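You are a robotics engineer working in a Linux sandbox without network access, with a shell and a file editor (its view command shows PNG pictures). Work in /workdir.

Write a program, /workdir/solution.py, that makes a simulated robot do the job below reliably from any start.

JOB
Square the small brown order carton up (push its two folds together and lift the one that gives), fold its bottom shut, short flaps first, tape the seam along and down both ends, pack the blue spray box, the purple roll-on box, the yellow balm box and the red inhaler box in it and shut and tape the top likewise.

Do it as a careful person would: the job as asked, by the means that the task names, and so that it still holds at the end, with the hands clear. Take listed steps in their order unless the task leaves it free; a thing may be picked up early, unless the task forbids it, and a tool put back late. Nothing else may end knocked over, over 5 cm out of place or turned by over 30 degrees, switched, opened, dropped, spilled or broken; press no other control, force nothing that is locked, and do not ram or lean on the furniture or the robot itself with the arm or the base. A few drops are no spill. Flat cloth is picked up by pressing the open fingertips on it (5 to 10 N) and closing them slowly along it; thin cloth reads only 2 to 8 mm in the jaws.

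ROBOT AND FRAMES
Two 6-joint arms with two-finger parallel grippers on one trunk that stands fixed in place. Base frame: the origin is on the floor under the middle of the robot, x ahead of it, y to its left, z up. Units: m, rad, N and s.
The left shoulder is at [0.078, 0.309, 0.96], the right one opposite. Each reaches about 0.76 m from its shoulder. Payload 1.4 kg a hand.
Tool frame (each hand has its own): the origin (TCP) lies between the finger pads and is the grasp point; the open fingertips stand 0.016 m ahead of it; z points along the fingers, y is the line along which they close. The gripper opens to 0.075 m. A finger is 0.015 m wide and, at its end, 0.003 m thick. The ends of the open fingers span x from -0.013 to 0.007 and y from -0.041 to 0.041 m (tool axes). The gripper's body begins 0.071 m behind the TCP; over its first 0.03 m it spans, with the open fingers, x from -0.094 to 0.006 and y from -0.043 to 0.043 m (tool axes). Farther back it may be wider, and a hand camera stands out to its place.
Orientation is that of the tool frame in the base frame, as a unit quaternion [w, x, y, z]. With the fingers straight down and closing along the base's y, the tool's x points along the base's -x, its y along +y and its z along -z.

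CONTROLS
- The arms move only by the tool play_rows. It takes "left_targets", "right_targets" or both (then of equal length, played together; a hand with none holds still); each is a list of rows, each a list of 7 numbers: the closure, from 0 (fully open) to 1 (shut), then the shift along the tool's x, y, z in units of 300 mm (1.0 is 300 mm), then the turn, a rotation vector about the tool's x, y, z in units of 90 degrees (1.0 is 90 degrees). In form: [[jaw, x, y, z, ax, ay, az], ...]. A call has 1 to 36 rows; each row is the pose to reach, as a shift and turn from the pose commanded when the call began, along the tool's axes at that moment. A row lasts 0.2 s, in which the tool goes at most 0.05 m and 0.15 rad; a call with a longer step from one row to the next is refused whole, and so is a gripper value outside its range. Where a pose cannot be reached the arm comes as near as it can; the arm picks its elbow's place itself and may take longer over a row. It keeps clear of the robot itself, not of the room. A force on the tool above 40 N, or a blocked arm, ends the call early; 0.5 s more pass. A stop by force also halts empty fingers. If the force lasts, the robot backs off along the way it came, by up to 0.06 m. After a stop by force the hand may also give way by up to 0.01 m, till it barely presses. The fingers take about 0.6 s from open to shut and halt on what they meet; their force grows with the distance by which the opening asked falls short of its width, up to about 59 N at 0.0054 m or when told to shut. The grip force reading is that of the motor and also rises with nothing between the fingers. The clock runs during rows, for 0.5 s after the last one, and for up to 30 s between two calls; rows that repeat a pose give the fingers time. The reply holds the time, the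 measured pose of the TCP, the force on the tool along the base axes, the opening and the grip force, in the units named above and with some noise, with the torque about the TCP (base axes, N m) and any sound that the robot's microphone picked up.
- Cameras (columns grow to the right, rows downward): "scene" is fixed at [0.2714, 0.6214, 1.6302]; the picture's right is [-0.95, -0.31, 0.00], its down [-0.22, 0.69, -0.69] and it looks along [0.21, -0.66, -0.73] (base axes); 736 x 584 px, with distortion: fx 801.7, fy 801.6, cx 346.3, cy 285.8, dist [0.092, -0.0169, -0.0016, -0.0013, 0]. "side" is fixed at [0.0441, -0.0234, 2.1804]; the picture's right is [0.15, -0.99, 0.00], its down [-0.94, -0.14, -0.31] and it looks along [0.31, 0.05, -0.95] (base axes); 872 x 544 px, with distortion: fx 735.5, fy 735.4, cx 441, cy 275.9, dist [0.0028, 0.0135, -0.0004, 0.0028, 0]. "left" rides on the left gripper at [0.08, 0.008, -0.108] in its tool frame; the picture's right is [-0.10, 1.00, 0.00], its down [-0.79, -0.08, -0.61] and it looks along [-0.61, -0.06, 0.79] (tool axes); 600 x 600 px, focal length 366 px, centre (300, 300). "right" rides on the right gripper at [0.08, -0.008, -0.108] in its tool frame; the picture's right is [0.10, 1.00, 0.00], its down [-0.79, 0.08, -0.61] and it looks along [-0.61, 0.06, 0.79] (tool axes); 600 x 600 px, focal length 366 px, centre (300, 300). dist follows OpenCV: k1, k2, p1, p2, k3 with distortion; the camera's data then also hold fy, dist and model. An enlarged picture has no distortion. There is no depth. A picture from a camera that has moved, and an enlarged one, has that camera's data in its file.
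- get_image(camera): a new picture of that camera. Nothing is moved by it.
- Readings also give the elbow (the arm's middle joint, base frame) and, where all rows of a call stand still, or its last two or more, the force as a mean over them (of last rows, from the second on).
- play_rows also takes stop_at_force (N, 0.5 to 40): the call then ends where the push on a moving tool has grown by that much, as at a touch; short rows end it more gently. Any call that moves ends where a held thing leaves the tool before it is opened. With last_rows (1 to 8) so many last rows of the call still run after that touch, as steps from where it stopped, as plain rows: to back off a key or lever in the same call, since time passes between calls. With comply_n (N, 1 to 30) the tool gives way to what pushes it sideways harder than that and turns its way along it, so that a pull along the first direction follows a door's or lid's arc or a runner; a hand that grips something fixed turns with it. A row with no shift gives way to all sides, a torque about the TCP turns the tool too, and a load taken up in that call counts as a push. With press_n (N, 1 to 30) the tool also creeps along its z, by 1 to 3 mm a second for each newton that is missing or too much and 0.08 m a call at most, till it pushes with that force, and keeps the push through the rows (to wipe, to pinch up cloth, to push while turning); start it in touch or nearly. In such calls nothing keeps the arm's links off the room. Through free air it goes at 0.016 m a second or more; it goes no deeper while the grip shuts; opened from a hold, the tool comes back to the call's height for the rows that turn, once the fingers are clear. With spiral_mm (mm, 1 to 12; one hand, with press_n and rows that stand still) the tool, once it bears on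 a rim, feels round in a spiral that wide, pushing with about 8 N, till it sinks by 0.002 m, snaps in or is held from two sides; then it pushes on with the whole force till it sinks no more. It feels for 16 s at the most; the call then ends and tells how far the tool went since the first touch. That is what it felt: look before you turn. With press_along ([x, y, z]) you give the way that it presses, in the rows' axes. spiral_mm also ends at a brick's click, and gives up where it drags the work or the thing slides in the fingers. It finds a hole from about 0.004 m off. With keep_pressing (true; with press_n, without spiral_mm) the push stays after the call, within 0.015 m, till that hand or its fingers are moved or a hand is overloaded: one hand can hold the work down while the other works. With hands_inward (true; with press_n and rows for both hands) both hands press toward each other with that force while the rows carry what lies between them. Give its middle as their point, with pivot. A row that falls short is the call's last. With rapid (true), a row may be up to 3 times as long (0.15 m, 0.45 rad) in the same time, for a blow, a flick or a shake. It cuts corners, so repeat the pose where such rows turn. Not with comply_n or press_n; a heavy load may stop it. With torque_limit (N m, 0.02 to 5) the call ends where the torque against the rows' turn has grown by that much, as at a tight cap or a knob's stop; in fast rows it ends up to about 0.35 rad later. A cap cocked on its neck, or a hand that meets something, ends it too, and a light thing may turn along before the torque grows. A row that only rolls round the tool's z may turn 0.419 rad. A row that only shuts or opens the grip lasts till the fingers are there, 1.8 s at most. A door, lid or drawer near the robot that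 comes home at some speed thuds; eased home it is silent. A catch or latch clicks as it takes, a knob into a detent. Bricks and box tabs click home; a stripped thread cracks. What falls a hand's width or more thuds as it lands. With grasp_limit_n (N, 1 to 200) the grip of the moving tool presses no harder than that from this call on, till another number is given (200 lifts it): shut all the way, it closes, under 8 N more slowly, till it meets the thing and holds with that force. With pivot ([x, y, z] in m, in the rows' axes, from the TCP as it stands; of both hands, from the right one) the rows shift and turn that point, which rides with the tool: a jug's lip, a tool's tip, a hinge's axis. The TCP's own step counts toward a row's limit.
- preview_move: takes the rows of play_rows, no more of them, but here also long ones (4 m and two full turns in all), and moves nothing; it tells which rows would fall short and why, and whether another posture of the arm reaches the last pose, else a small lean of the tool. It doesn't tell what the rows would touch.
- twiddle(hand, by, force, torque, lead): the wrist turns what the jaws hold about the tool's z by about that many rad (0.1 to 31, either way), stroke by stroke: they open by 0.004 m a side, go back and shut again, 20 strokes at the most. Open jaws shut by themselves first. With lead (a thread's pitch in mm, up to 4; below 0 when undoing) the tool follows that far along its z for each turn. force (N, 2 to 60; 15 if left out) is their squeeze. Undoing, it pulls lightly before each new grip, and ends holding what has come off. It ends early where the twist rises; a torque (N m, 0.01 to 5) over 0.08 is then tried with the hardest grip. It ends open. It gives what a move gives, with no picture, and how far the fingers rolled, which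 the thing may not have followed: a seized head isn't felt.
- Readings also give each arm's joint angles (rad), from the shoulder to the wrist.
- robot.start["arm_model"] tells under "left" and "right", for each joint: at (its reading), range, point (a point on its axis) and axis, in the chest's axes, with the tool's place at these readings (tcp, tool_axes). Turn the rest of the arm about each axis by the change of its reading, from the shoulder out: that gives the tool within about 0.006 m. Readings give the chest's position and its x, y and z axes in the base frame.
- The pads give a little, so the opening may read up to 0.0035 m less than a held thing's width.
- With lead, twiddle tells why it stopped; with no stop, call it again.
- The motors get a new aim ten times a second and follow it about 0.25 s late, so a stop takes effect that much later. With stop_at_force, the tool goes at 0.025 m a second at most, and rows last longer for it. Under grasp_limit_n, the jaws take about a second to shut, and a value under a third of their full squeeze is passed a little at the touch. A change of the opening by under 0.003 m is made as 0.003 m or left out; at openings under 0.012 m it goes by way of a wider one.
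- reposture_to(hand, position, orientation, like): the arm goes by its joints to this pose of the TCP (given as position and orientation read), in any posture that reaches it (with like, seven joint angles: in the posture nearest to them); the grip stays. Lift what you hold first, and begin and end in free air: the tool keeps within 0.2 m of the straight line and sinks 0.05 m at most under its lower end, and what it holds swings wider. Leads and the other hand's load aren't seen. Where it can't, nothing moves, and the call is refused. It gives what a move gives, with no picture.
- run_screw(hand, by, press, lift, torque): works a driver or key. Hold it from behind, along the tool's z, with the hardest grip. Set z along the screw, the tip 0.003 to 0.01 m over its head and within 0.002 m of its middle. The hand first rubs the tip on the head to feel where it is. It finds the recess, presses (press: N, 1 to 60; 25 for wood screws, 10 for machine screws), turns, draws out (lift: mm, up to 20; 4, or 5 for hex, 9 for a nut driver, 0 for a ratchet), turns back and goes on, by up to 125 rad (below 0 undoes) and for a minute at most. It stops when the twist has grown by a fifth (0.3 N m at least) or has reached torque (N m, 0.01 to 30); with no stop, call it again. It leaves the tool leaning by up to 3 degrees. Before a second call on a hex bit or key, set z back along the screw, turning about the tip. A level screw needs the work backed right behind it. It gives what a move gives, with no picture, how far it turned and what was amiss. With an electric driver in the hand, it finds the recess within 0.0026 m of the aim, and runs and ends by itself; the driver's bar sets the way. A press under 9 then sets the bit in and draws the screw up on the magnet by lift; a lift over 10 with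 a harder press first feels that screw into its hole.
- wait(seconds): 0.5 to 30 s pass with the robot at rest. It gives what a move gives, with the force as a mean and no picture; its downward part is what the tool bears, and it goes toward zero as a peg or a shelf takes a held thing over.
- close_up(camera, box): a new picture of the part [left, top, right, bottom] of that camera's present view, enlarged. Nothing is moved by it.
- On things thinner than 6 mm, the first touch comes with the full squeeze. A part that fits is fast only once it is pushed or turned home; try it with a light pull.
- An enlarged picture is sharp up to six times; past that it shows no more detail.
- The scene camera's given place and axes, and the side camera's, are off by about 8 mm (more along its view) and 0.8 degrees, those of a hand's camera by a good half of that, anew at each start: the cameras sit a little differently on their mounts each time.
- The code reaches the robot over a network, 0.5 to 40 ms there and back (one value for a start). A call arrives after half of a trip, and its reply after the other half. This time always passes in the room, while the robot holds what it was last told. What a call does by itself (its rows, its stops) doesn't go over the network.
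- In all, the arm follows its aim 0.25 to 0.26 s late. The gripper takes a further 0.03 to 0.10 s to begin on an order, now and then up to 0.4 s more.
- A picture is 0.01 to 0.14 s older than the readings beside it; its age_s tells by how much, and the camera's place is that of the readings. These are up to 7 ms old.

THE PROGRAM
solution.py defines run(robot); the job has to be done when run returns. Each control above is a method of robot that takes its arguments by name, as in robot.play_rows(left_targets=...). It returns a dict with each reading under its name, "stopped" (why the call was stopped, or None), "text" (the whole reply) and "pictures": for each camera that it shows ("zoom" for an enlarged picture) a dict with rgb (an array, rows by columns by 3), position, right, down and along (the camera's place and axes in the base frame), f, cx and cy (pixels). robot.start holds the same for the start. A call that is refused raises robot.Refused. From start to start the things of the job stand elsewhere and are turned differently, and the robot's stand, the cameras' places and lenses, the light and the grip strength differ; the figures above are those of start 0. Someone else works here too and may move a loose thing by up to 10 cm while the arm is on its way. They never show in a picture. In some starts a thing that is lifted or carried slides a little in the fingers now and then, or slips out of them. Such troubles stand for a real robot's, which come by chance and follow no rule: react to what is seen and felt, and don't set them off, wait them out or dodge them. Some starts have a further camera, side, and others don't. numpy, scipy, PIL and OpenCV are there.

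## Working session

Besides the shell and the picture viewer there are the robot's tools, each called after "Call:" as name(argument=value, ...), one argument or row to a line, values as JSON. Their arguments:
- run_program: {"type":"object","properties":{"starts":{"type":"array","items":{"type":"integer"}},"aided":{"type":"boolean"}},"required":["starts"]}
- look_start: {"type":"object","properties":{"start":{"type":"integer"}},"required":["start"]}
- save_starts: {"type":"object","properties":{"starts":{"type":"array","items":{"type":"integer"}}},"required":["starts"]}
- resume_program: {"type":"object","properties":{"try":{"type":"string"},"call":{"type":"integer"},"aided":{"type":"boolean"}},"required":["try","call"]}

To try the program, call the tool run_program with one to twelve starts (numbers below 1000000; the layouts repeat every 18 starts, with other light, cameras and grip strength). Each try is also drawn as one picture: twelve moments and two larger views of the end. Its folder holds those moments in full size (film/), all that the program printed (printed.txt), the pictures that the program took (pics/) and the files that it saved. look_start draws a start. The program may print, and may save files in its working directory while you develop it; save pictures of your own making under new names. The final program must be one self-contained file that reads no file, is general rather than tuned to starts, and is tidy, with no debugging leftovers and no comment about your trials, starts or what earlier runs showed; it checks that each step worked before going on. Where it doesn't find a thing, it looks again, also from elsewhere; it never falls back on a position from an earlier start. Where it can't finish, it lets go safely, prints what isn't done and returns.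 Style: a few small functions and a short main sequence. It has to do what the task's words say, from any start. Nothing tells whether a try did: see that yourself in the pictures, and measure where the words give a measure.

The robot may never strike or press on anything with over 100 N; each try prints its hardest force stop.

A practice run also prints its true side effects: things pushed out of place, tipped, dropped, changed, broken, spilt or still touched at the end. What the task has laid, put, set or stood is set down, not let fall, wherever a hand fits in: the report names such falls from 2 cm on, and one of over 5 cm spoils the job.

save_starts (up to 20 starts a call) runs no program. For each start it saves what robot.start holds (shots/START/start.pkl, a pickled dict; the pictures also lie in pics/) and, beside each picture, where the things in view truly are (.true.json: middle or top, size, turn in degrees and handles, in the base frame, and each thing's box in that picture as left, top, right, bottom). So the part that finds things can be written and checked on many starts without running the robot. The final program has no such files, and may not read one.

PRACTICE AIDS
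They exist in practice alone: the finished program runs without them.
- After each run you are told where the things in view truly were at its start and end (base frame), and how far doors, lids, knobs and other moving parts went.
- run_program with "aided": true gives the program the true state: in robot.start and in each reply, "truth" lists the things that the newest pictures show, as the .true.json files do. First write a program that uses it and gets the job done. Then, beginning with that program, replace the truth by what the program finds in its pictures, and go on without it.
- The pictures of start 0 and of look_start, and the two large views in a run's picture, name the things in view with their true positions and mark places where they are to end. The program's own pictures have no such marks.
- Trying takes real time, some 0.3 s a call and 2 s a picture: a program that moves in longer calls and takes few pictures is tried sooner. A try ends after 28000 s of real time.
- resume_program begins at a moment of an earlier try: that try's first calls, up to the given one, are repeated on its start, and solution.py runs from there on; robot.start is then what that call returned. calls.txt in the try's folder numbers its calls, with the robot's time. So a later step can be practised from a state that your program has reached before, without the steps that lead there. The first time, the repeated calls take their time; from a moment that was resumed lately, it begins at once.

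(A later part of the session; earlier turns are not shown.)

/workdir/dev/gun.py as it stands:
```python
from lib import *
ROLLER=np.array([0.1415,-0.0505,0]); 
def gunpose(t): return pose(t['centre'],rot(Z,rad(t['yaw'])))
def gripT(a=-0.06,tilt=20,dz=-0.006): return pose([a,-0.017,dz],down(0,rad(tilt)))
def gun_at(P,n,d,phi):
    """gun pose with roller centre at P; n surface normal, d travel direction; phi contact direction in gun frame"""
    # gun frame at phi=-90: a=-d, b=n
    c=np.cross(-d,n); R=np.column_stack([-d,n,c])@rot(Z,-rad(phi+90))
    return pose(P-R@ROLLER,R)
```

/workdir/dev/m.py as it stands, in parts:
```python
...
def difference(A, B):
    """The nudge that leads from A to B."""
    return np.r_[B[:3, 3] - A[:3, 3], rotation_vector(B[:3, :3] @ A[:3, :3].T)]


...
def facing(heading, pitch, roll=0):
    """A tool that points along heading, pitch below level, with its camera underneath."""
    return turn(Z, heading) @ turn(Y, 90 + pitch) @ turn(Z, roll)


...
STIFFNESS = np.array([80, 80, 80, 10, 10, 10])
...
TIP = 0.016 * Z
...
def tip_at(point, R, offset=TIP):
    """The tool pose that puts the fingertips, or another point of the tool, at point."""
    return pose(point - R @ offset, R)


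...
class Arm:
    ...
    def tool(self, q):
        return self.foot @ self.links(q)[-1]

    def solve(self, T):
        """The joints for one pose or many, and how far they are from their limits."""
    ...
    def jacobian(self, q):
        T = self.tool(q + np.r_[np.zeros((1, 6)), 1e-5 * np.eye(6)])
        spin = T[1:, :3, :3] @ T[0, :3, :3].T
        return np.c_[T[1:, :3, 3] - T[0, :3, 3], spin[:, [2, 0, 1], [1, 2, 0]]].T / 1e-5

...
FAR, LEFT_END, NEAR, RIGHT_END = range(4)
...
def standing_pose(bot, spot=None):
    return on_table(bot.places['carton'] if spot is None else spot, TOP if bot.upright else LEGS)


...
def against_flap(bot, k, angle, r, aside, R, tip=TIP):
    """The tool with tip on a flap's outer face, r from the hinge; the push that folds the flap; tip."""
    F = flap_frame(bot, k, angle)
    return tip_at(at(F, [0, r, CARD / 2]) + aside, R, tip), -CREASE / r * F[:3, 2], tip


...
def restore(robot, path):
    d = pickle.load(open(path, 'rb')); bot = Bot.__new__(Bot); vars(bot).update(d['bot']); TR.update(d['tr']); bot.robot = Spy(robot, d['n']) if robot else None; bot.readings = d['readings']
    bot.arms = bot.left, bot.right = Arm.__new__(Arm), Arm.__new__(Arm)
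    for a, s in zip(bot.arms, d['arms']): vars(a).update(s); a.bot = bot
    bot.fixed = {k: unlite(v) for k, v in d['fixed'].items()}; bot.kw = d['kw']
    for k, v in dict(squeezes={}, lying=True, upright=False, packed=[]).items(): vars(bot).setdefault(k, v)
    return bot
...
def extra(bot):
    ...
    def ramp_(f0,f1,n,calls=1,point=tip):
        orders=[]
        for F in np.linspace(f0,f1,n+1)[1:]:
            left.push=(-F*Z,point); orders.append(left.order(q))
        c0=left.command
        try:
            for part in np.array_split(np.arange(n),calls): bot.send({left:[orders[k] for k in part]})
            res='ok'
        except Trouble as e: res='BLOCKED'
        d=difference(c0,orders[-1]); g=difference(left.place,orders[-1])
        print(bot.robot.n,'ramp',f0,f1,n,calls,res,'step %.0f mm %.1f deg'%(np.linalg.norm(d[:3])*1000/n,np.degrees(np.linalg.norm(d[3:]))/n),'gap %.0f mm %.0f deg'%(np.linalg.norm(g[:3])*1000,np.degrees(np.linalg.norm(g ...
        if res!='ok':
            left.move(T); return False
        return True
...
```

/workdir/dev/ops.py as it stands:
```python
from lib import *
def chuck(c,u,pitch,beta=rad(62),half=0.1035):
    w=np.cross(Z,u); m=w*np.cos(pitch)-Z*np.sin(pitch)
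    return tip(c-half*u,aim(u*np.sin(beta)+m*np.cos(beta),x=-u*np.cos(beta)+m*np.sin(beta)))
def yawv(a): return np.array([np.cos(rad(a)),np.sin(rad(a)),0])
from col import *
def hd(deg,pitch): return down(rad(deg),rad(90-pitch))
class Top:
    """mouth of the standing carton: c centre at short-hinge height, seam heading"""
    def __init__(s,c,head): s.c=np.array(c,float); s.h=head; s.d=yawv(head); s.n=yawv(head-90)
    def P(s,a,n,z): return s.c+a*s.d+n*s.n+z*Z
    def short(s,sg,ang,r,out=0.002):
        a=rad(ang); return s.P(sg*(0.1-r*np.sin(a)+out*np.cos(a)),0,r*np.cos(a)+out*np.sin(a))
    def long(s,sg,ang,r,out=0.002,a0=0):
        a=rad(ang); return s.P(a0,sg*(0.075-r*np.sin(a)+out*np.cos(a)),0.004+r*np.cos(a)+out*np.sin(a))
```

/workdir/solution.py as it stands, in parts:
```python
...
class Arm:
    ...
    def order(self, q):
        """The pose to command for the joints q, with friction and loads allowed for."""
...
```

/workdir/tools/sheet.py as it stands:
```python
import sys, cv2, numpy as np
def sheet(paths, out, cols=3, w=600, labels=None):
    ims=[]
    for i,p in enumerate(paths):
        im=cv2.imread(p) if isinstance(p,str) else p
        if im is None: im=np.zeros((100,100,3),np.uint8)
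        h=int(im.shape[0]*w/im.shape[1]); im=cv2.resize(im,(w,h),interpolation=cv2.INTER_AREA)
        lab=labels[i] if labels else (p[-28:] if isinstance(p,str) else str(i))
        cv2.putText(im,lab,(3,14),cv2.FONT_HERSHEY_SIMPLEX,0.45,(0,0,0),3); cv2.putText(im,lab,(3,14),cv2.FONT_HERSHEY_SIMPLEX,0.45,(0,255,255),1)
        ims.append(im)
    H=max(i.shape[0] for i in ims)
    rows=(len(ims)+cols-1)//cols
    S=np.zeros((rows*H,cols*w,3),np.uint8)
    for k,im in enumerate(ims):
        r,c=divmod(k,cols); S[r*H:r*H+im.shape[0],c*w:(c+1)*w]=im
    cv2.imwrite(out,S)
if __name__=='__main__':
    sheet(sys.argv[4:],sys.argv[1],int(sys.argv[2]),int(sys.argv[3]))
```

```bash
cd /workdir; cat > dev/b1.py <<'E'
from m import *
bot=restore(None,'/workdir/runs/077_start9/st_fail.pkl'); left=bot.left
def rep(tag,T,F,pt=TIP):
    q=left.solve(T)[0]; R=T[:3,:3]; dq=left.jacobian(q).T@np.r_[F,np.cross(R@pt,F)]/STIFFNESS
    g=difference(left.tool(q),left.tool(q+dq)); print(tag,'q',q.round(2),'dq',dq.round(3),'gap %.0f mm %.0f deg'%(np.linalg.norm(g[:3])*1000,np.degrees(np.linalg.norm(g[3:]))),(g[:3]*1000).round(0))
K=standing_pose(bot); T,f,tip=against_flap(bot, NEAR, 90, 0.057, 0.05 * X, facing(180, 35), TIP - 0.02 * Y)
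for F in (8,10.8,14,18): rep('078 %s'%F,K@T,-F*Z,tip)
T=tip_at(np.array([0.403,-0.022,0.922]),facing(-88,35))
for F in (20,26): rep('051 %s'%F,T,-F*Z)
b=restore(None,'/workdir/runs/071_start13/st_fail.pkl'); left=b.left
print(b.left.goal, b.left.push, b.left.place)
rep('13',b.left.place,-11*Z)
E
cd dev; python3 b1.py; cd ..; sed -n 178,186p runs/071_start13/calls.txt; grep -n "def hd" -A3 dev/*.py | head; grep -n "def relax" -A4 dev/lib.py;  grep -n "def send" -A22 dev/lib.py
```

```text
078 8 q [ 1.01  0.38  1.86 -0.03  1.67  0.1 ] dq [ 0.001  0.051  0.042  0.149 -0.001 -0.013] gap 76 mm 14 deg [-23.  38. -62.]
078 10.8 q [ 1.01  0.38  1.86 -0.03  1.67  0.1 ] dq [ 0.002  0.069  0.056  0.201 -0.001 -0.018] gap 102 mm 19 deg [-32.  54. -81.]
078 14 q [ 1.01  0.38  1.86 -0.03  1.67  0.1 ] dq [ 0.002  0.089  0.073  0.26  -0.001 -0.023] gap 131 mm 24 deg [ -43.   72. -100.]
078 18 q [ 1.01  0.38  1.86 -0.03  1.67  0.1 ] dq [ 0.003  0.115  0.094  0.335 -0.001 -0.029] gap 166 mm 31 deg [ -58.   97. -121.]
051 20 q [ 0.52  0.39  1.79  0.33  0.79 -0.74] dq [ 0.002  0.111  0.087  0.221  0.167 -0.   ] gap 126 mm 26 deg [-55.  60. -96.]
051 26 q [ 0.52  0.39  1.79  0.33  0.79 -0.74] dq [ 0.003  0.144  0.113  0.287  0.217 -0.   ] gap 161 mm 33 deg [ -76.   81. -117.]
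[[-0.602  0.663  0.446  0.485]
 [ 0.537  0.749 -0.389 -0.12 ]
 [-0.592  0.006 -0.806  0.789]
 [ 0.     0.     0.     1.   ]] (array([0., 0., 0.]), array([0.   , 0.   , 0.016])) [[-0.602  0.663  0.446  0.485]
 [ 0.537  0.749 -0.389 -0.12 ]
 [-0.592  0.006 -0.806  0.789]
 [ 0.     0.     0.     1.   ]]
13 q [0.78 1.1  0.98 0.43 1.61 0.04] dq [ 0.     0.082  0.049  0.128 -0.005  0.   ] gap 94 mm 15 deg [-44.  43. -71.]
178 265.0 s play_rows
179 265.7 s play_rows
180 266.4 s play_rows
181 267.7 s play_rows
182 268.8 s play_rows
183 270.4 s play_rows
184 272.0 s play_rows
dev/ops.py:7:def hd(deg,pitch): return down(rad(deg),rad(90-pitch))
dev/ops.py-8-class Top:
dev/ops.py-9-    """mouth of the standing carton: c centre at short-hinge height, seam heading"""
dev/ops.py-10-    def __init__(s,c,head): s.c=np.array(c,float); s.h=head; s.d=yawv(head); s.n=yawv(head-90)
104:    def relax(s,*hs):
105-        for h in hs: s.sag[h]=np.zeros(6)
106-    def jmove(s,left=None,right=None,**kw):
107-        paths={}
108-        for h,B in zip(H,(left,right)):
37:    def send(s,cmds,jaws,**kw):
38-        n=max(len(p) for p in cmds.values())
39-        for i in range(0,n,36):
40-            a={}
41-            for h,p in cmds.items():
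42-                p=(list(p)+[p[-1]]*n)[i:min(n,i+36)]; C=inv(s.cmd[h]); j=jaws.get(h,s.jaw[h]); s.jaw[h]=j
43-                a[h+'_targets']=[[float(j)]+[float(v) for v in list((C@T)[:3,3]/0.3)+list(rv((C@T)[:3,:3])/(np.pi/2))] for T in p]
44-                s.cmd[h]=p[-1]
45-            r=s.call('play_rows',**a,**kw)
46-            if r['stopped']:
47-                print('STOP',s.n,r['stopped'])
48-                for h in cmds: s.cmd[h]=s.want[h]=s.at(h); s.lead[h]=np.zeros(6); s.sag[h]=np.zeros(6)
49-                return r
50-            extra=[l for l in r['text'].split('\n') if not l.startswith(('t:','left_','right_','chest','stops so far','left joints allow','right joints allow'))]
51-            if extra: print('   NOTE',s.n,extra)
52-            if 'out of reach' in r['text'] and getattr(s,'strict',True): raise RuntimeError('fell short')
53-        return r
54-    def bend(s,h,q):
55-        R=fk(h,q)[:3,:3]; w=np.zeros(6)
56-        if s.load[h] is not None: f=s.load[h][0]*Z; w+=np.r_[f,np.cross(R@s.load[h][1],f)]
57-        if s.push[h] is not None: f=np.asarray(s.push[h][0],float); w+=np.r_[f,np.cross(R@s.push[h][1],f)]
58-        return jac(h,q).T@w/KP
59-    def press(s,h,F,at=(0,0,0.016),T=None,n=3):
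```

```bash
cd /workdir
cat dev/map1.py; cat dev/t5.py | head -60; sed -n 1,80p runs/056_start3/solution.py | cut -c1-260; cat runs/056_start3/printed.txt | cut -c1-200
```

```text
import sys; sys.path.insert(0,'/workdir/dev')
from m import *
class R0: start=pickle.load(open('/workdir/shots/4/start.pkl','rb'))
bot=Bot(R0); L,R=bot.arms
def setup(dx,dy):
    bot.table=on_table([0.325+dx,-0.165+dy,0]); lf=table_spot(bot,0.413,0.285,0)
    bot.obstacles={'table':blocks((bot.table@pose([0.26,0,-0.1]),(0.53,2.5,0.2))),'leaflet':leaflet_shape(lf),'wall':blocks((bot.table@pose(0.62*X),(0.2,2.5,2)))}
def ff(k,a): return carton_shape(np.eye(4),90,[a]*4)[0][3*k+1]@pose(-FLAP/2*Y)
TOP=0.0548
def gun_at(x,z,g): 
    Rg=np.column_stack([-X,Z,Y])@turn(Z,-g); return pose([x,0,TOP+z]-Rg@ROLLER,Rg)
def ggrip(tau): return pose([-0.06,-0.017,-0.006],turn(Y,-tau)@facing(180,90))
GB=np.array([[*(ROLL+0.028*way(a)),0.03] for a in range(0,360,60)]+[[x,-0.017,0,0.02] for x in np.linspace(-0.14,-0.03,5)]+[[0.125,-0.035,s,0.018] for s in (-0.013,0.013)])
fam={}
fam['Ls']=(L,0.04,[[tip_at(at(ff(1,a),[-0.02,r,0.004]),facing(180,p,ro)) for a,r in ((0,0.066),(45,0.055),(95,0.04))] for p in (25,35,45) for ro in (0,)])
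for nm,k,sg in (('Lf',0,1),('Ln',2,-1)):
    fam[nm]=(L,0.02,[[ff(k,a)@inverse(ff(k,0))@pose(at(ff(k,0),[sg*x,0.055,0]),facing(180,p,ro)) for x,a in ((0.13,0),(0.087,0),(0.087,35),(0.087,68),(0.13,68))] for p in (15,25,35,45) for ro in (0,180)])
fam['Lp']=(L,0.04,[[tip_at([0.05,y,TOP+z],facing(180+dl,p)) for y,z in ((0.03,0.05),(0,0))] for p in (25,35,45) for dl in (0,15,-15)])
fam['Lh']=(L,0.0,[[tip_at([x,-0.052,TOP+z],facing(h,p,ro)) for z in (0.03,0)] for p in (25,35,45) for h in (90,105,120,135,150) for x in (0.02,-0.02,-0.05) for ro in (0,)])
fam['Rs']=(R,0.075,[[tip_at([x,0.038,0.049+z],facing(-90,pp)) for x,z,pp in ((-0.075,0.09,p-16),(-0.075,0.066,p-10),(-0.02,0.045,p),(0,0,p),(0,0.055,p))] for p in (76,)])
fam['Rp']=(R,0.0,[[tip_at([-0.043,-0.036,TOP+z],facing(h,p)) for z in (0.045,0)] for p in (76,) for h in (-90,-60,-120)])
E_=0.1155
GP=[(-E_-0.03,-0.045,83),(-E_,0.012,83),(0,0.012,78),(0.085,0.012,42),(E_,0.0,40),(E_,-0.045,38),(E_+0.04,-0.045,45)]
def evaluate(x,y,h,z):
    K=on_table([x,y,h],z); out={}; best={}
    for nm,(arm,op,opts) in fam.items():
        o=K@np.array(opts); s=arm.rate(o,opening=op); out[nm]=s.max(); best[nm]=(o,s)
    sc=[]
    for tau in (-20,0,20):
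        G=ggrip(tau); R.cargo=np.c_[at(inverse(G),GB[:,:3]),GB[:,3]]
        o=K@np.array([[gun_at(*p)@G for p in GP]]); s=R.rate(o,opening=0.02)[0]
        B=R.balls(R.solve(o[0])[0],0.02); R.cargo=R.cargo[:0]
        if s>0:
            for nm,idx in (('Lp',[0,1,2]),('Lh',[3,4,5,6])):
                oo,ss=best[nm]; good=ss>0
                if not good.any(): s=-1; continue
                BL=L.balls(L.solve(oo[good][:,-1])[0],fam[nm][1]); g=gap_to_balls(BL[:,None],B[idx][None]).min(1)
                s=min(s,np.minimum(g,ss[good]).max())
        sc.append(s)
    out['G']=max(sc); out['tau']=(-20,0,20)[int(np.argmax(sc))]
    return out
if __name__=='__main__':
    dx,dy=float(sys.argv[1]),float(sys.argv[2]); setup(dx,dy)
    for h in map(int,sys.argv[3].split(',')):
        print('heading',h)
        for x in (0.38,0.40,0.42,0.44,0.46):
            row=''
            for y in (-0.10,-0.14,-0.18,-0.22,-0.26):
                o=[evaluate(x,y,h,z) for z in (0.129,0.0548)]; w={k:min(a[k] for a in o) for k in o[0] if k!='tau'}
                bad=[k for k in w if w[k]<0.004]
                row+='%-20s'%(','.join(bad) if bad else 'ok %.0f %s %d'%(min(w.values())*1000,min(w,key=w.get),o[0]['tau']))
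            print(' ',x,row)
from gun import *
from ops import yawv
from col import *
def gun_on(P,d,gam): return gun_at(P,Z,d,gam-90)
def grip(rev,tau,a=-0.06):
    return pose([a,-0.017,-0.006],rot(Y,-rad(tau))@down(np.pi*rev))
def path(c,d,zt,g0=85,g1=45):
    L=0.1035+0.012
    return [(c-L*d+(zt-0.045)*Z,g0),(c-L*d+(zt+0.012)*Z,g0-10),(c+(zt+0.012)*Z,60),(c+L*d+(zt+0.012)*Z,g1),(c+L*d+(zt-0.045)*Z,g1-5),(c+L*d+(zt-0.045)*Z,g1+10)]
if __name__=='__main__':
  for rev,tau in ((0,20),(0,40),(0,55),(1,0),(1,25)):
    print('rev',rev,'tau',tau); G=grip(rev,tau)
    for x in (0.36,0.42,0.48,0.54):
        row=''
        for y in (0.05,-0.05,-0.15,-0.25,-0.35):
            ok=[]
            for h in range(-180,180,10):
                m=min(ik('right',gun_on(P,yawv(h),g)@G)[1] for zt in (0.925,0.85) for P,g in path(np.array([x,y,0]),yawv(h),zt))
                if m>0.02: ok.append(h)
            runs=[]
            for h in ok:
                if runs and runs[-1][1]==h-10: runs[-1][1]=h
                else: runs.append([h,h])
            row+='%-22s'%(' '.join('%d..%d'%tuple(r) for r in runs) or '-')
        print('  ',x,row)
def true_gun(t):
    e=np.array(t['handles'][0])-t['centre']; h=yawv(t['yaw']); g=np.arctan2(e[2],-(e@h))+rad(10.9); a=np.cos(g)*h-np.sin(g)*Z
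    b=np.sin(g)*h+np.cos(g)*Z; c=np.cross(a,b); r=np.arcsin(np.clip(np.cos(rad(t['tilt']))/max(np.cos(g),0.2),-1,1)); b=b*np.cos(r)+c*np.sin(-r)*np.sign(1)
    return pose(t['centre'],np.column_stack([a,b,np.cross(a,b)])),np.degrees(g)
import sys; sys.path.insert(0,'/workdir/dev')
from t5 import *
from ops import *
from solid import *
c=np.array([0.406,-0.072,0.9255]); d=yawv(91); n=yawv(1); gr=pose([0.009,-0.005,0],rot(Z,rad(-6)))@pose([0,0,0.004])@grip(1,0); AT=(inv(gr)@np.r_[ROLLER,1])[:3]
off=np.zeros(3)
def W(a,z,g): return gun_on(c+a*d+z*Z+off,d,g)@gr
E=0.1155
def run(robot):
    b=Bot(robot); b.restore('054_start3','x')
    def see(tag,name=None,cam='side'):
        b.zoom(cam,c+0.03*d,0.12,name); t=b.now.get('red tape gun'); k=b.now.get('carton')
        G,g=true_gun(t); p=(G@np.r_[ROLLER,1])[:3]-c; off[:]-=0.7*n*(p@n)
        print(b.n,tag,'roller a%.0f n%.0f z%.0f g%.0f'%(p@d*1000,p@n*1000,p[2]*1000,g),'F',b.F('right').round(0),k and k['centre'])
    b.press('left',0*Z); T=b.want['left']; b.go(left=[shift(T,0.03*Z+0.02*d),shift(T,0.06*Z+0.12*d)]); b.jmove(left=pose([0.42,0.4,1.05],hd(0,60)))
    see('0'); b.press('right',-12*Z+2*d,AT)
    for a,g in ((0.02,75),(0.04,62),(0.06,50),(0.08,42)):
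        b.go(right=W(a,0.012,g),v=0.004,w=0.03); see('top')
    b.dump('x',off=off)
    b.press('right',-6*Z+2*d,AT,T=W(0.098,0.01,38),n=5); see('corner'); b.press('right',-3*Z+2*d,AT,T=W(0.108,0.004,38)); see('over','a','scene')
    for z in (-0.008,-0.02,-0.035,-0.05):
        b.press('right',-3*Z,AT,T=W(0.112,z,36),n=4); see('down','b','scene')
    b.go(right=W(0.108,-0.05,60),v=0.005,w=0.03); see('tilt','c','scene')
    b.go(right=W(E+0.05,-0.05,50),v=0.005); see('away','d','scene'); b.pic('left','l')
304 0 roller a5 n9 z10 g81 F [-1. -4.  1.] [0.482, -0.072, 0.869]
307 top roller a17 n9 z10 g75 F [-1. -5.  6.] [0.483, -0.072, 0.869]
   NOTE 308 ['heard: rip, rip']
309 top roller a43 n6 z11 g63 F [-1. -6.  6.] [0.482, -0.072, 0.869]
   NOTE 310 ['heard: rip']
311 top roller a63 n5 z10 g51 F [-1. -8.  5.] [0.482, -0.072, 0.869]
   NOTE 312 ['heard: rip, rip']
313 top roller a84 n3 z10 g43 F [-0. -9.  6.] [0.482, -0.072, 0.869]
== state x call 313
315 corner roller a110 n1 z9 g41 F [ -2. -10.  -1.] [0.482, -0.064, 0.874]
317 over roller a125 n-1 z-9 g42 F [ -2. -10.  -6.] [0.482, -0.073, 0.869]
319 down roller a114 n-4 z-16 g37 F [ -4. -10.  -4.] [0.482, -0.075, 0.869]
321 down roller a116 n-4 z-27 g37 F [ 0.  1. -1.] [0.482, -0.076, 0.869]
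323 down roller a113 n-2 z-41 g37 F [ 0.  0. -0.] [0.482, -0.076, 0.869]
325 down roller a112 n-1 z-54 g36 F [-1.  1. -2.] [0.482, -0.076, 0.869]
327 tilt roller a100 n-2 z-66 g58 F [ 2.  8. -5.] [0.482, -0.096, 0.869]
   NOTE 328 ['heard: snap']
329 away roller a161 n5 z-60 g50 F [ -3. -12.  -5.] [0.482, -0.096, 0.869]
```

```bash
cd /workdir; cat runs/055_start3/solution.py | cut -c1-260; cat runs/055_start3/printed.txt | cut -c1-200 | head -70; cat dev/gun.py; ls runs/056_start3 runs/055_start3; cat tools/ed.py
```

```text
import sys; sys.path.insert(0,'/workdir/dev')
from t5 import *
from ops import *
from solid import *
c=np.array([0.406,-0.072,0.9255]); d=yawv(91); gr=pose([0.009,-0.005,0],rot(Z,rad(-6)))@pose([0,0,0.004])@grip(1,0); AT=(inv(gr)@np.r_[ROLLER,1])[:3]
def W(a,z,g): return gun_on(c+a*d+z*Z,d,g)@gr
E=0.1155
def run(robot):
    b=Bot(robot); b.restore('054_start3','x')
    def see(tag,name=None,cam='side'):
        b.zoom(cam,c+0.03*d,0.12,name); t=b.now.get('red tape gun'); k=b.now.get('carton')
        e=np.array(t['handles'][0])-t['centre']; g=np.arctan2(e[2],e@d)+rad(10.9); p=np.array(t['centre'])-c+0.1415*(-np.cos(g)*d-np.sin(g)*Z)+0.0505*(np.sin(g)*d-np.cos(g)*Z)
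        print(b.n,tag,'roller a%.0f z%.0f g%.0f'%(p@d*1000,p[2]*1000,np.degrees(g)),'F',b.F('right').round(0),k and k['centre'])
    b.press('left',0*Z); T=b.want['left']; b.go(left=[shift(T,0.03*Z+0.02*d),shift(T,0.06*Z+0.12*d)]); b.jmove(left=pose([0.42,0.4,1.05],hd(0,60)))
    b.press('right',-12*Z+2*d,AT)
    for a,g in ((0.02,75),(0.04,62),(0.06,50),(0.08,42)):
        b.go(right=W(a,0.012,g),v=0.004,w=0.03); see('top')
    see('end','a'); b.dump('x')
    b.go(right=W(0.095,0.010,40),v=0.003); see('edge')
    b.press('right',-6*Z,AT,T=W(0.1,0.008,38)); see('corner'); b.press('right',-3*Z,AT,T=W(0.105,0.002,38)); see('over','b','scene')
    for z in (-0.01,-0.025,-0.04,-0.055):
        b.press('right',-2*Z,AT,T=W(0.108,z,36),n=4); see('down','c','scene')
    b.go(right=W(E+0.05,-0.055,36),v=0.005); see('away','d','scene'); b.pic('left','l')
306 top roller a17 z10 g75 F [-2. -5.  5.] [0.483, -0.072, 0.869]
   NOTE 307 ['heard: rip, rip']
308 top roller a36 z10 g61 F [-2. -6.  6.] [0.483, -0.072, 0.869]
310 top roller a66 z10 g52 F [-3. -8.  5.] [0.483, -0.072, 0.869]
312 top roller a80 z10 g43 F [ -2. -10.   5.] [0.483, -0.072, 0.869]
313 end roller a80 z10 g43 F [ -2. -10.   5.] [0.483, -0.072, 0.869]
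== state x call 313
315 edge roller a100 z10 g42 F [-3. -9.  4.] [0.483, -0.064, 0.874]
317 corner roller a100 z9 g39 F [ -2. -10.  -0.] [0.483, -0.072, 0.869]
319 over roller a100 z9 g38 F [ -3. -11.  -3.] [0.483, -0.072, 0.869]
321 down roller a101 z10 g34 F [-4. -9. -2.] [0.482, -0.072, 0.869]
323 down roller a100 z10 g33 F [0. 2. 6.] [0.482, -0.072, 0.869]
325 down roller a107 z-13 g34 F [-0. -0.  2.] [0.48, -0.085, 0.869]
327 down roller a106 z-49 g34 F [-1.  0. -1.] [0.48, -0.085, 0.869]
   NOTE 328 ['heard: snap']
329 away roller a159 z-54 g36 F [ -4. -14.  -5.] [0.48, -0.085, 0.869]
from lib import *
ROLLER=np.array([0.1415,-0.0505,0]); 
def gunpose(t): return pose(t['centre'],rot(Z,rad(t['yaw'])))
def gripT(a=-0.06,tilt=20,dz=-0.006): return pose([a,-0.017,dz],down(0,rad(tilt)))
def gun_at(P,n,d,phi):
    """gun pose with roller centre at P; n surface normal, d travel direction; phi contact direction in gun frame"""
    # gun frame at phi=-90: a=-d, b=n
    c=np.cross(-d,n); R=np.column_stack([-d,n,c])@rot(Z,-rad(phi+90))
    return pose(P-R@ROLLER,R)
runs/055_start3:
calls.txt
film
film.png
my_a.pkl
my_a.png
my_b.pkl
my_b.png
my_c.pkl
my_c.png
my_d.pkl
my_d.png
my_l.pkl
my_l.png
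pics
printed.txt
solution.py
st_x.pkl

runs/056_start3:
calls.txt
film
film.png
my_a.pkl
my_a.png
my_b.pkl
my_b.png
my_c.pkl
my_c.png
my_d.pkl
my_d.png
my_l.pkl
my_l.png
pics
printed.txt
solution.py
st_x.pkl
def sub(path,a,b):
    s=open(path).read(); assert s.count(a)==1,(path,a,s.count(a)); open(path,'w').write(s.replace(a,b))
def between(path,a,b,new):
    s=open(path).read(); assert s.count(a)==1,(path,a,s.count(a)); i=s.index(a); j=s.index(b,i) if b else len(s); open(path,'w').write(s[:i]+new+s[j:])
import glob
def _p(k): return (glob.glob(f'/workdir/src/p{k}*.py') or [None])[0]
p1,p2,p3,p4,p5,p6,p7,p8,p9=[_p(k) for k in range(1,10)]; H='/workdir/src/harness.py'
```

```bash
cd /workdir; python3 tools/sheet.py v/a.png 3 520 runs/056_start3/my_a.png runs/056_start3/my_b.png runs/056_start3/my_c.png runs/056_start3/my_d.png runs/056_start3/my_l.png runs/053_start3/my_a.png; ls runs/053_start3 runs/054_start3; cat shots/4/pics/000_scene.true.json | python3 -c "
import json,sys
for t in json.load(sys.stdin):
    if 'tape' in t['name'] or 'leaf' in t['name'] or 'inside' in t['name']: print(t)"
```

```text
runs/053_start3:
calls.txt
film
film.png
my_a.pkl
my_a.png
my_b.pkl
my_b.png
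my_c.pkl
my_c.png
my_d.pkl
my_d.png
my_e.pkl
my_e.png
my_f.pkl
my_f.png
pics
printed.txt
solution.py

runs/054_start3:
calls.txt
film
film.png
my_a.pkl
my_a.png
my_b.pkl
my_b.png
my_c.pkl
my_c.png
my_d.pkl
my_d.png
my_e.pkl
my_e.png
my_f.pkl
my_f.png
my_g.pkl
my_g.png
my_l.pkl
my_l.png
pics
printed.txt
solution.py
st_x.pkl
st_y.pklTraceback (most recent call last):
  File "<string>", line 4, in <module>
    if 'tape' in t['name'] or 'leaf' in t['name'] or 'inside' in t['name']: print(t)
                 ~^^^^^^^^
TypeError: string indices must be integers, not 'str'
```

View /workdir/v/a.png

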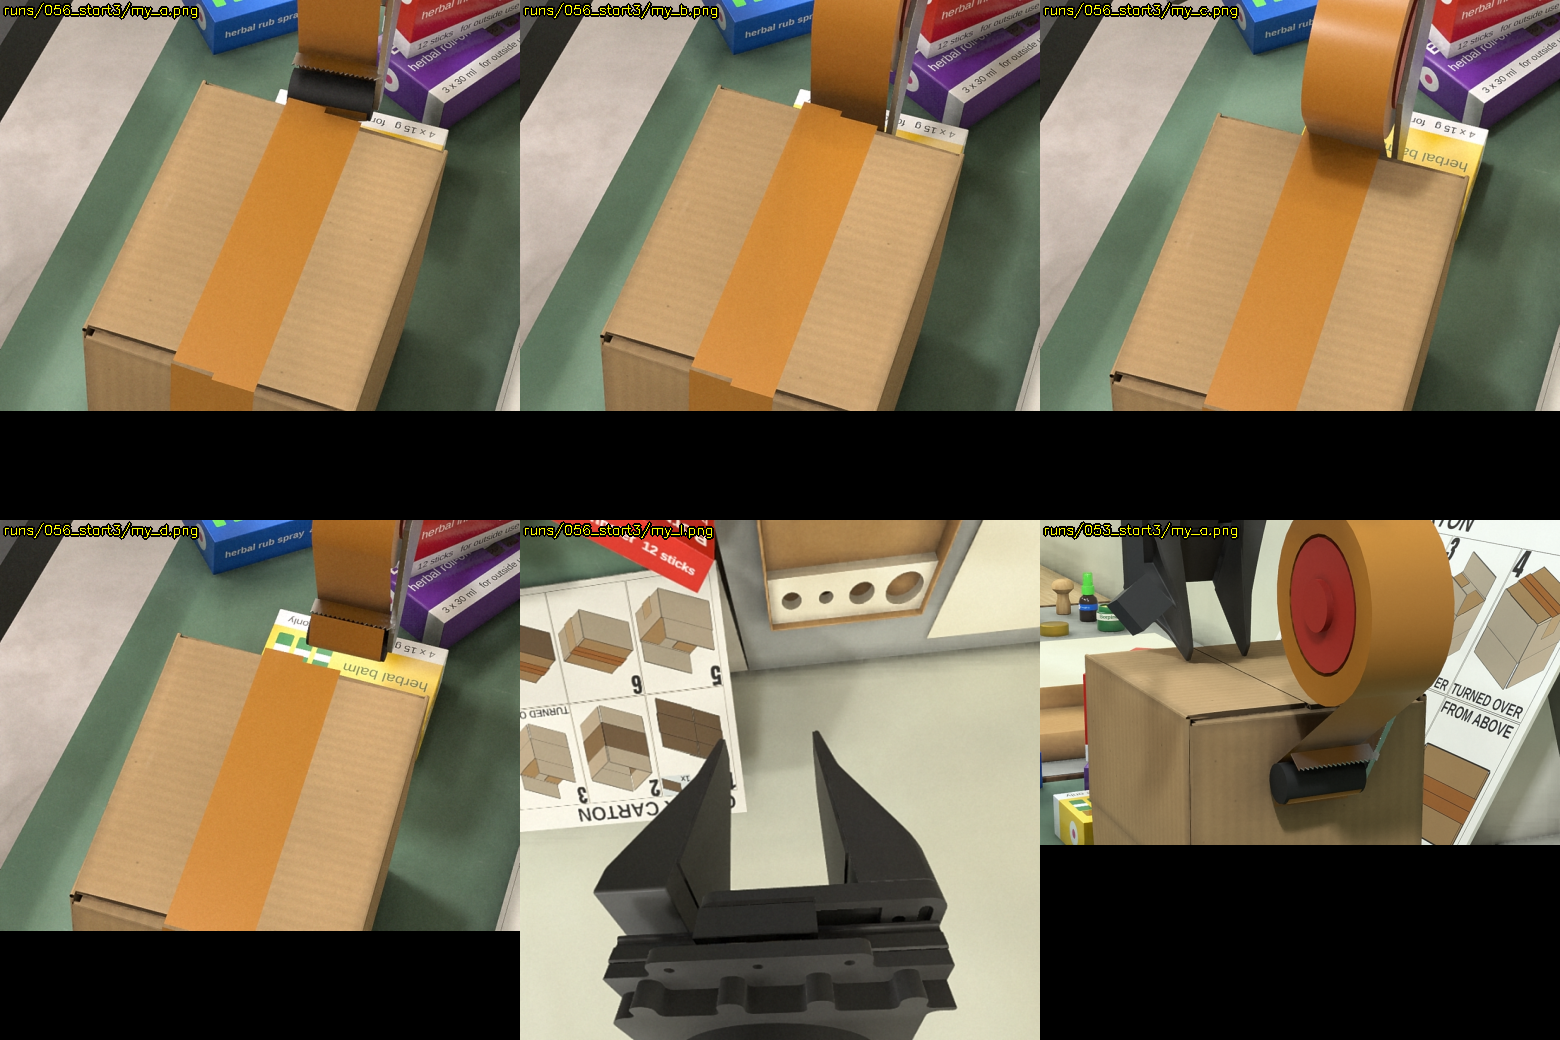

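```bash
cd /workdir; sed -n 5,40p runs/054_start3/solution.py | cut -c1-240; cat runs/054_start3/printed.txt | grep -v "^  T" | cut -c1-150 | head -50; python3 tools/sheet.py v/a.png 3 450 runs/054_start3/my_a.png runs/054_start3/my_b.png runs/054_start3/my_c.png runs/054_start3/my_d.png runs/054_start3/my_e.png runs/054_start3/my_g.png
```

```text
c=np.array([0.406,-0.072,0.9255]); d=yawv(91); gr=pose([0.009,-0.005,0],rot(Z,rad(-6)))@pose([0,0,0.004])@grip(1,0); AT=(inv(gr)@np.r_[ROLLER,1])[:3]
def W(a,z,g): return gun_on(c+a*d+z*Z,d,g)@gr
E=0.1155
def run(robot):
    b=Bot(robot); b.restore('051_start3','x')
    def see(tag,name=None,cam='side'):
        b.show(tag); b.zoom(cam,c,0.12,name); t=b.now.get('red tape gun'); b.state(str(t and (t['centre'],t['foot_top_z'])))
    b.press('left',-20*Z-4*d)
    b.go(right=W(-E,-0.04,83),v=0.005); b.press('right',6*d,AT); see('press')
    b.go(right=W(-E,0.0,83),v=0.004); see('up')
    b.press('right',3*d,AT,T=W(-E+0.004,0.012,83)); see('edge','a'); b.press('right',-3*Z+2*d,AT,T=W(-0.085,0.014,80)); see('top','b')
    b.press('right',-7*Z+2*d,AT,T=W(-0.06,0.012,80),n=4); b.go(right=W(0.0,0.012,80),v=0.005); see('mid','c'); b.dump('x')
    b.press('left',0*Z); T=b.want['left']; b.go(left=[shift(T,0.03*Z+0.02*d),shift(T,0.06*Z+0.12*d)]); b.jmove(left=pose([0.42,0.4,1.05],hd(0,60))); see('left off')
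    b.go(right=W(0.085,0.012,45),v=0.005,w=0.04); see('end','d'); b.dump('y')
    b.press('right',-2*Z,AT,T=W(0.105,0.01,42)); see('corner'); b.press('right',-1*Z,AT,T=W(E,-0.005,40)); see('over','e','scene')
    b.go(right=W(E-0.003,-0.045,40),v=0.003); see('down','f','scene')
    b.go(right=W(E+0.05,-0.045,40),v=0.005); see('away','g','scene'); b.pic('left','l')
if __name__=='__main__':
    L=tip(c+0.05*d,hd(-88,35))
    for a,z,g in ((-E,-.04,83),(0,.012,80),(.085,.012,45),(E,-.045,40),(E+.05,-.045,40)):
        T=W(a,z,g); print(round(ik('right',T)[1],2),round(gap_body('right',T),3),round(dist(solid('left',L,0.04),solid('right',T,0.02)),3),round(dist(solid('left',pose([0.42,0.4,1.05],hd(0,60)),0.04),solid('right',T,0.02)),3))
290 press l e[ 2 -3 -0][ 0 -0 -0] F[-3 1 15] op39.6 | r e[-2 5 4][ 2 -1 1] F[-0 -6 -3] op21.8
   NOTE 292 ['heard: rip, rip']
292 up l e[ 2 -3 -0][ 0 -0 -0] F[-2 1 16] op39.6 | r e[-3 4 4][ 2 -2 1] F[ 2 -6 -9] op21.8
294 edge l e[ 2 -3 -0][ 0 -0 -0] F[-3 1 16] op39.6 | r e[-3 8 12][ 4 -3 2] F[-2 -3 -9] op21.8
296 top l e[ 2 -3 -0][ 0 -0 -0] F[-2 1 15] op39.6 | r e[-3 8 8][ 4 -2 3] F[-3 -4 -4] op21.8
   NOTE 298 ['heard: rip']
   NOTE 299 ['heard: rip, rip']
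299 mid l e[ 2 -3 -1][ 0 -1 -0] F[-2 1 14] op39.6 | r e[-2 4 7][ 3 -1 1] F[-1 -5 0] op21.8
== state x call 300
303 left off l e[ 1 -2 2][ 0 -0 -1] F[ 0 -0 -4] op39.6 | r e[-2 5 8][ 3 -1 1] F[-1 -4 1] op21.8
306 end l e[-0 0 4][ 0 -0 0] F[ 0 -0 -4] op39.6 | r e[-2 4 9][ 5 -1 2] F[-2 -9 -1] op21.8
== state y call 307
308 corner l e[-0 0 4][ 0 -0 0] F[ 1 -0 -3] op39.6 | r e[-2 -1 4][ 3 -1 1] F[ -3 -10 -6] op21.8
   NOTE 310 ['heard: snap']
310 over l e[0 0 4][ 0 -0 0] F[ 0 0 -4] op39.6 | r e[-3 -4 14][ 2 -1 0] F[ -4 -12 -3] op21.8
312 down l e[0 1 4][ 0 -1 0] F[ 1 -1 -2] op39.6 | r e[-1 -3 11][ 1 -1 -0] F[ 0 2 -2] op21.8
314 away l e[0 1 5][ 0 -1 0] F[ 1 -1 -3] op39.6 | r e[ 0 -5 12][ 2 -1 -1] F[ -4 -14 -5] op21.8
```

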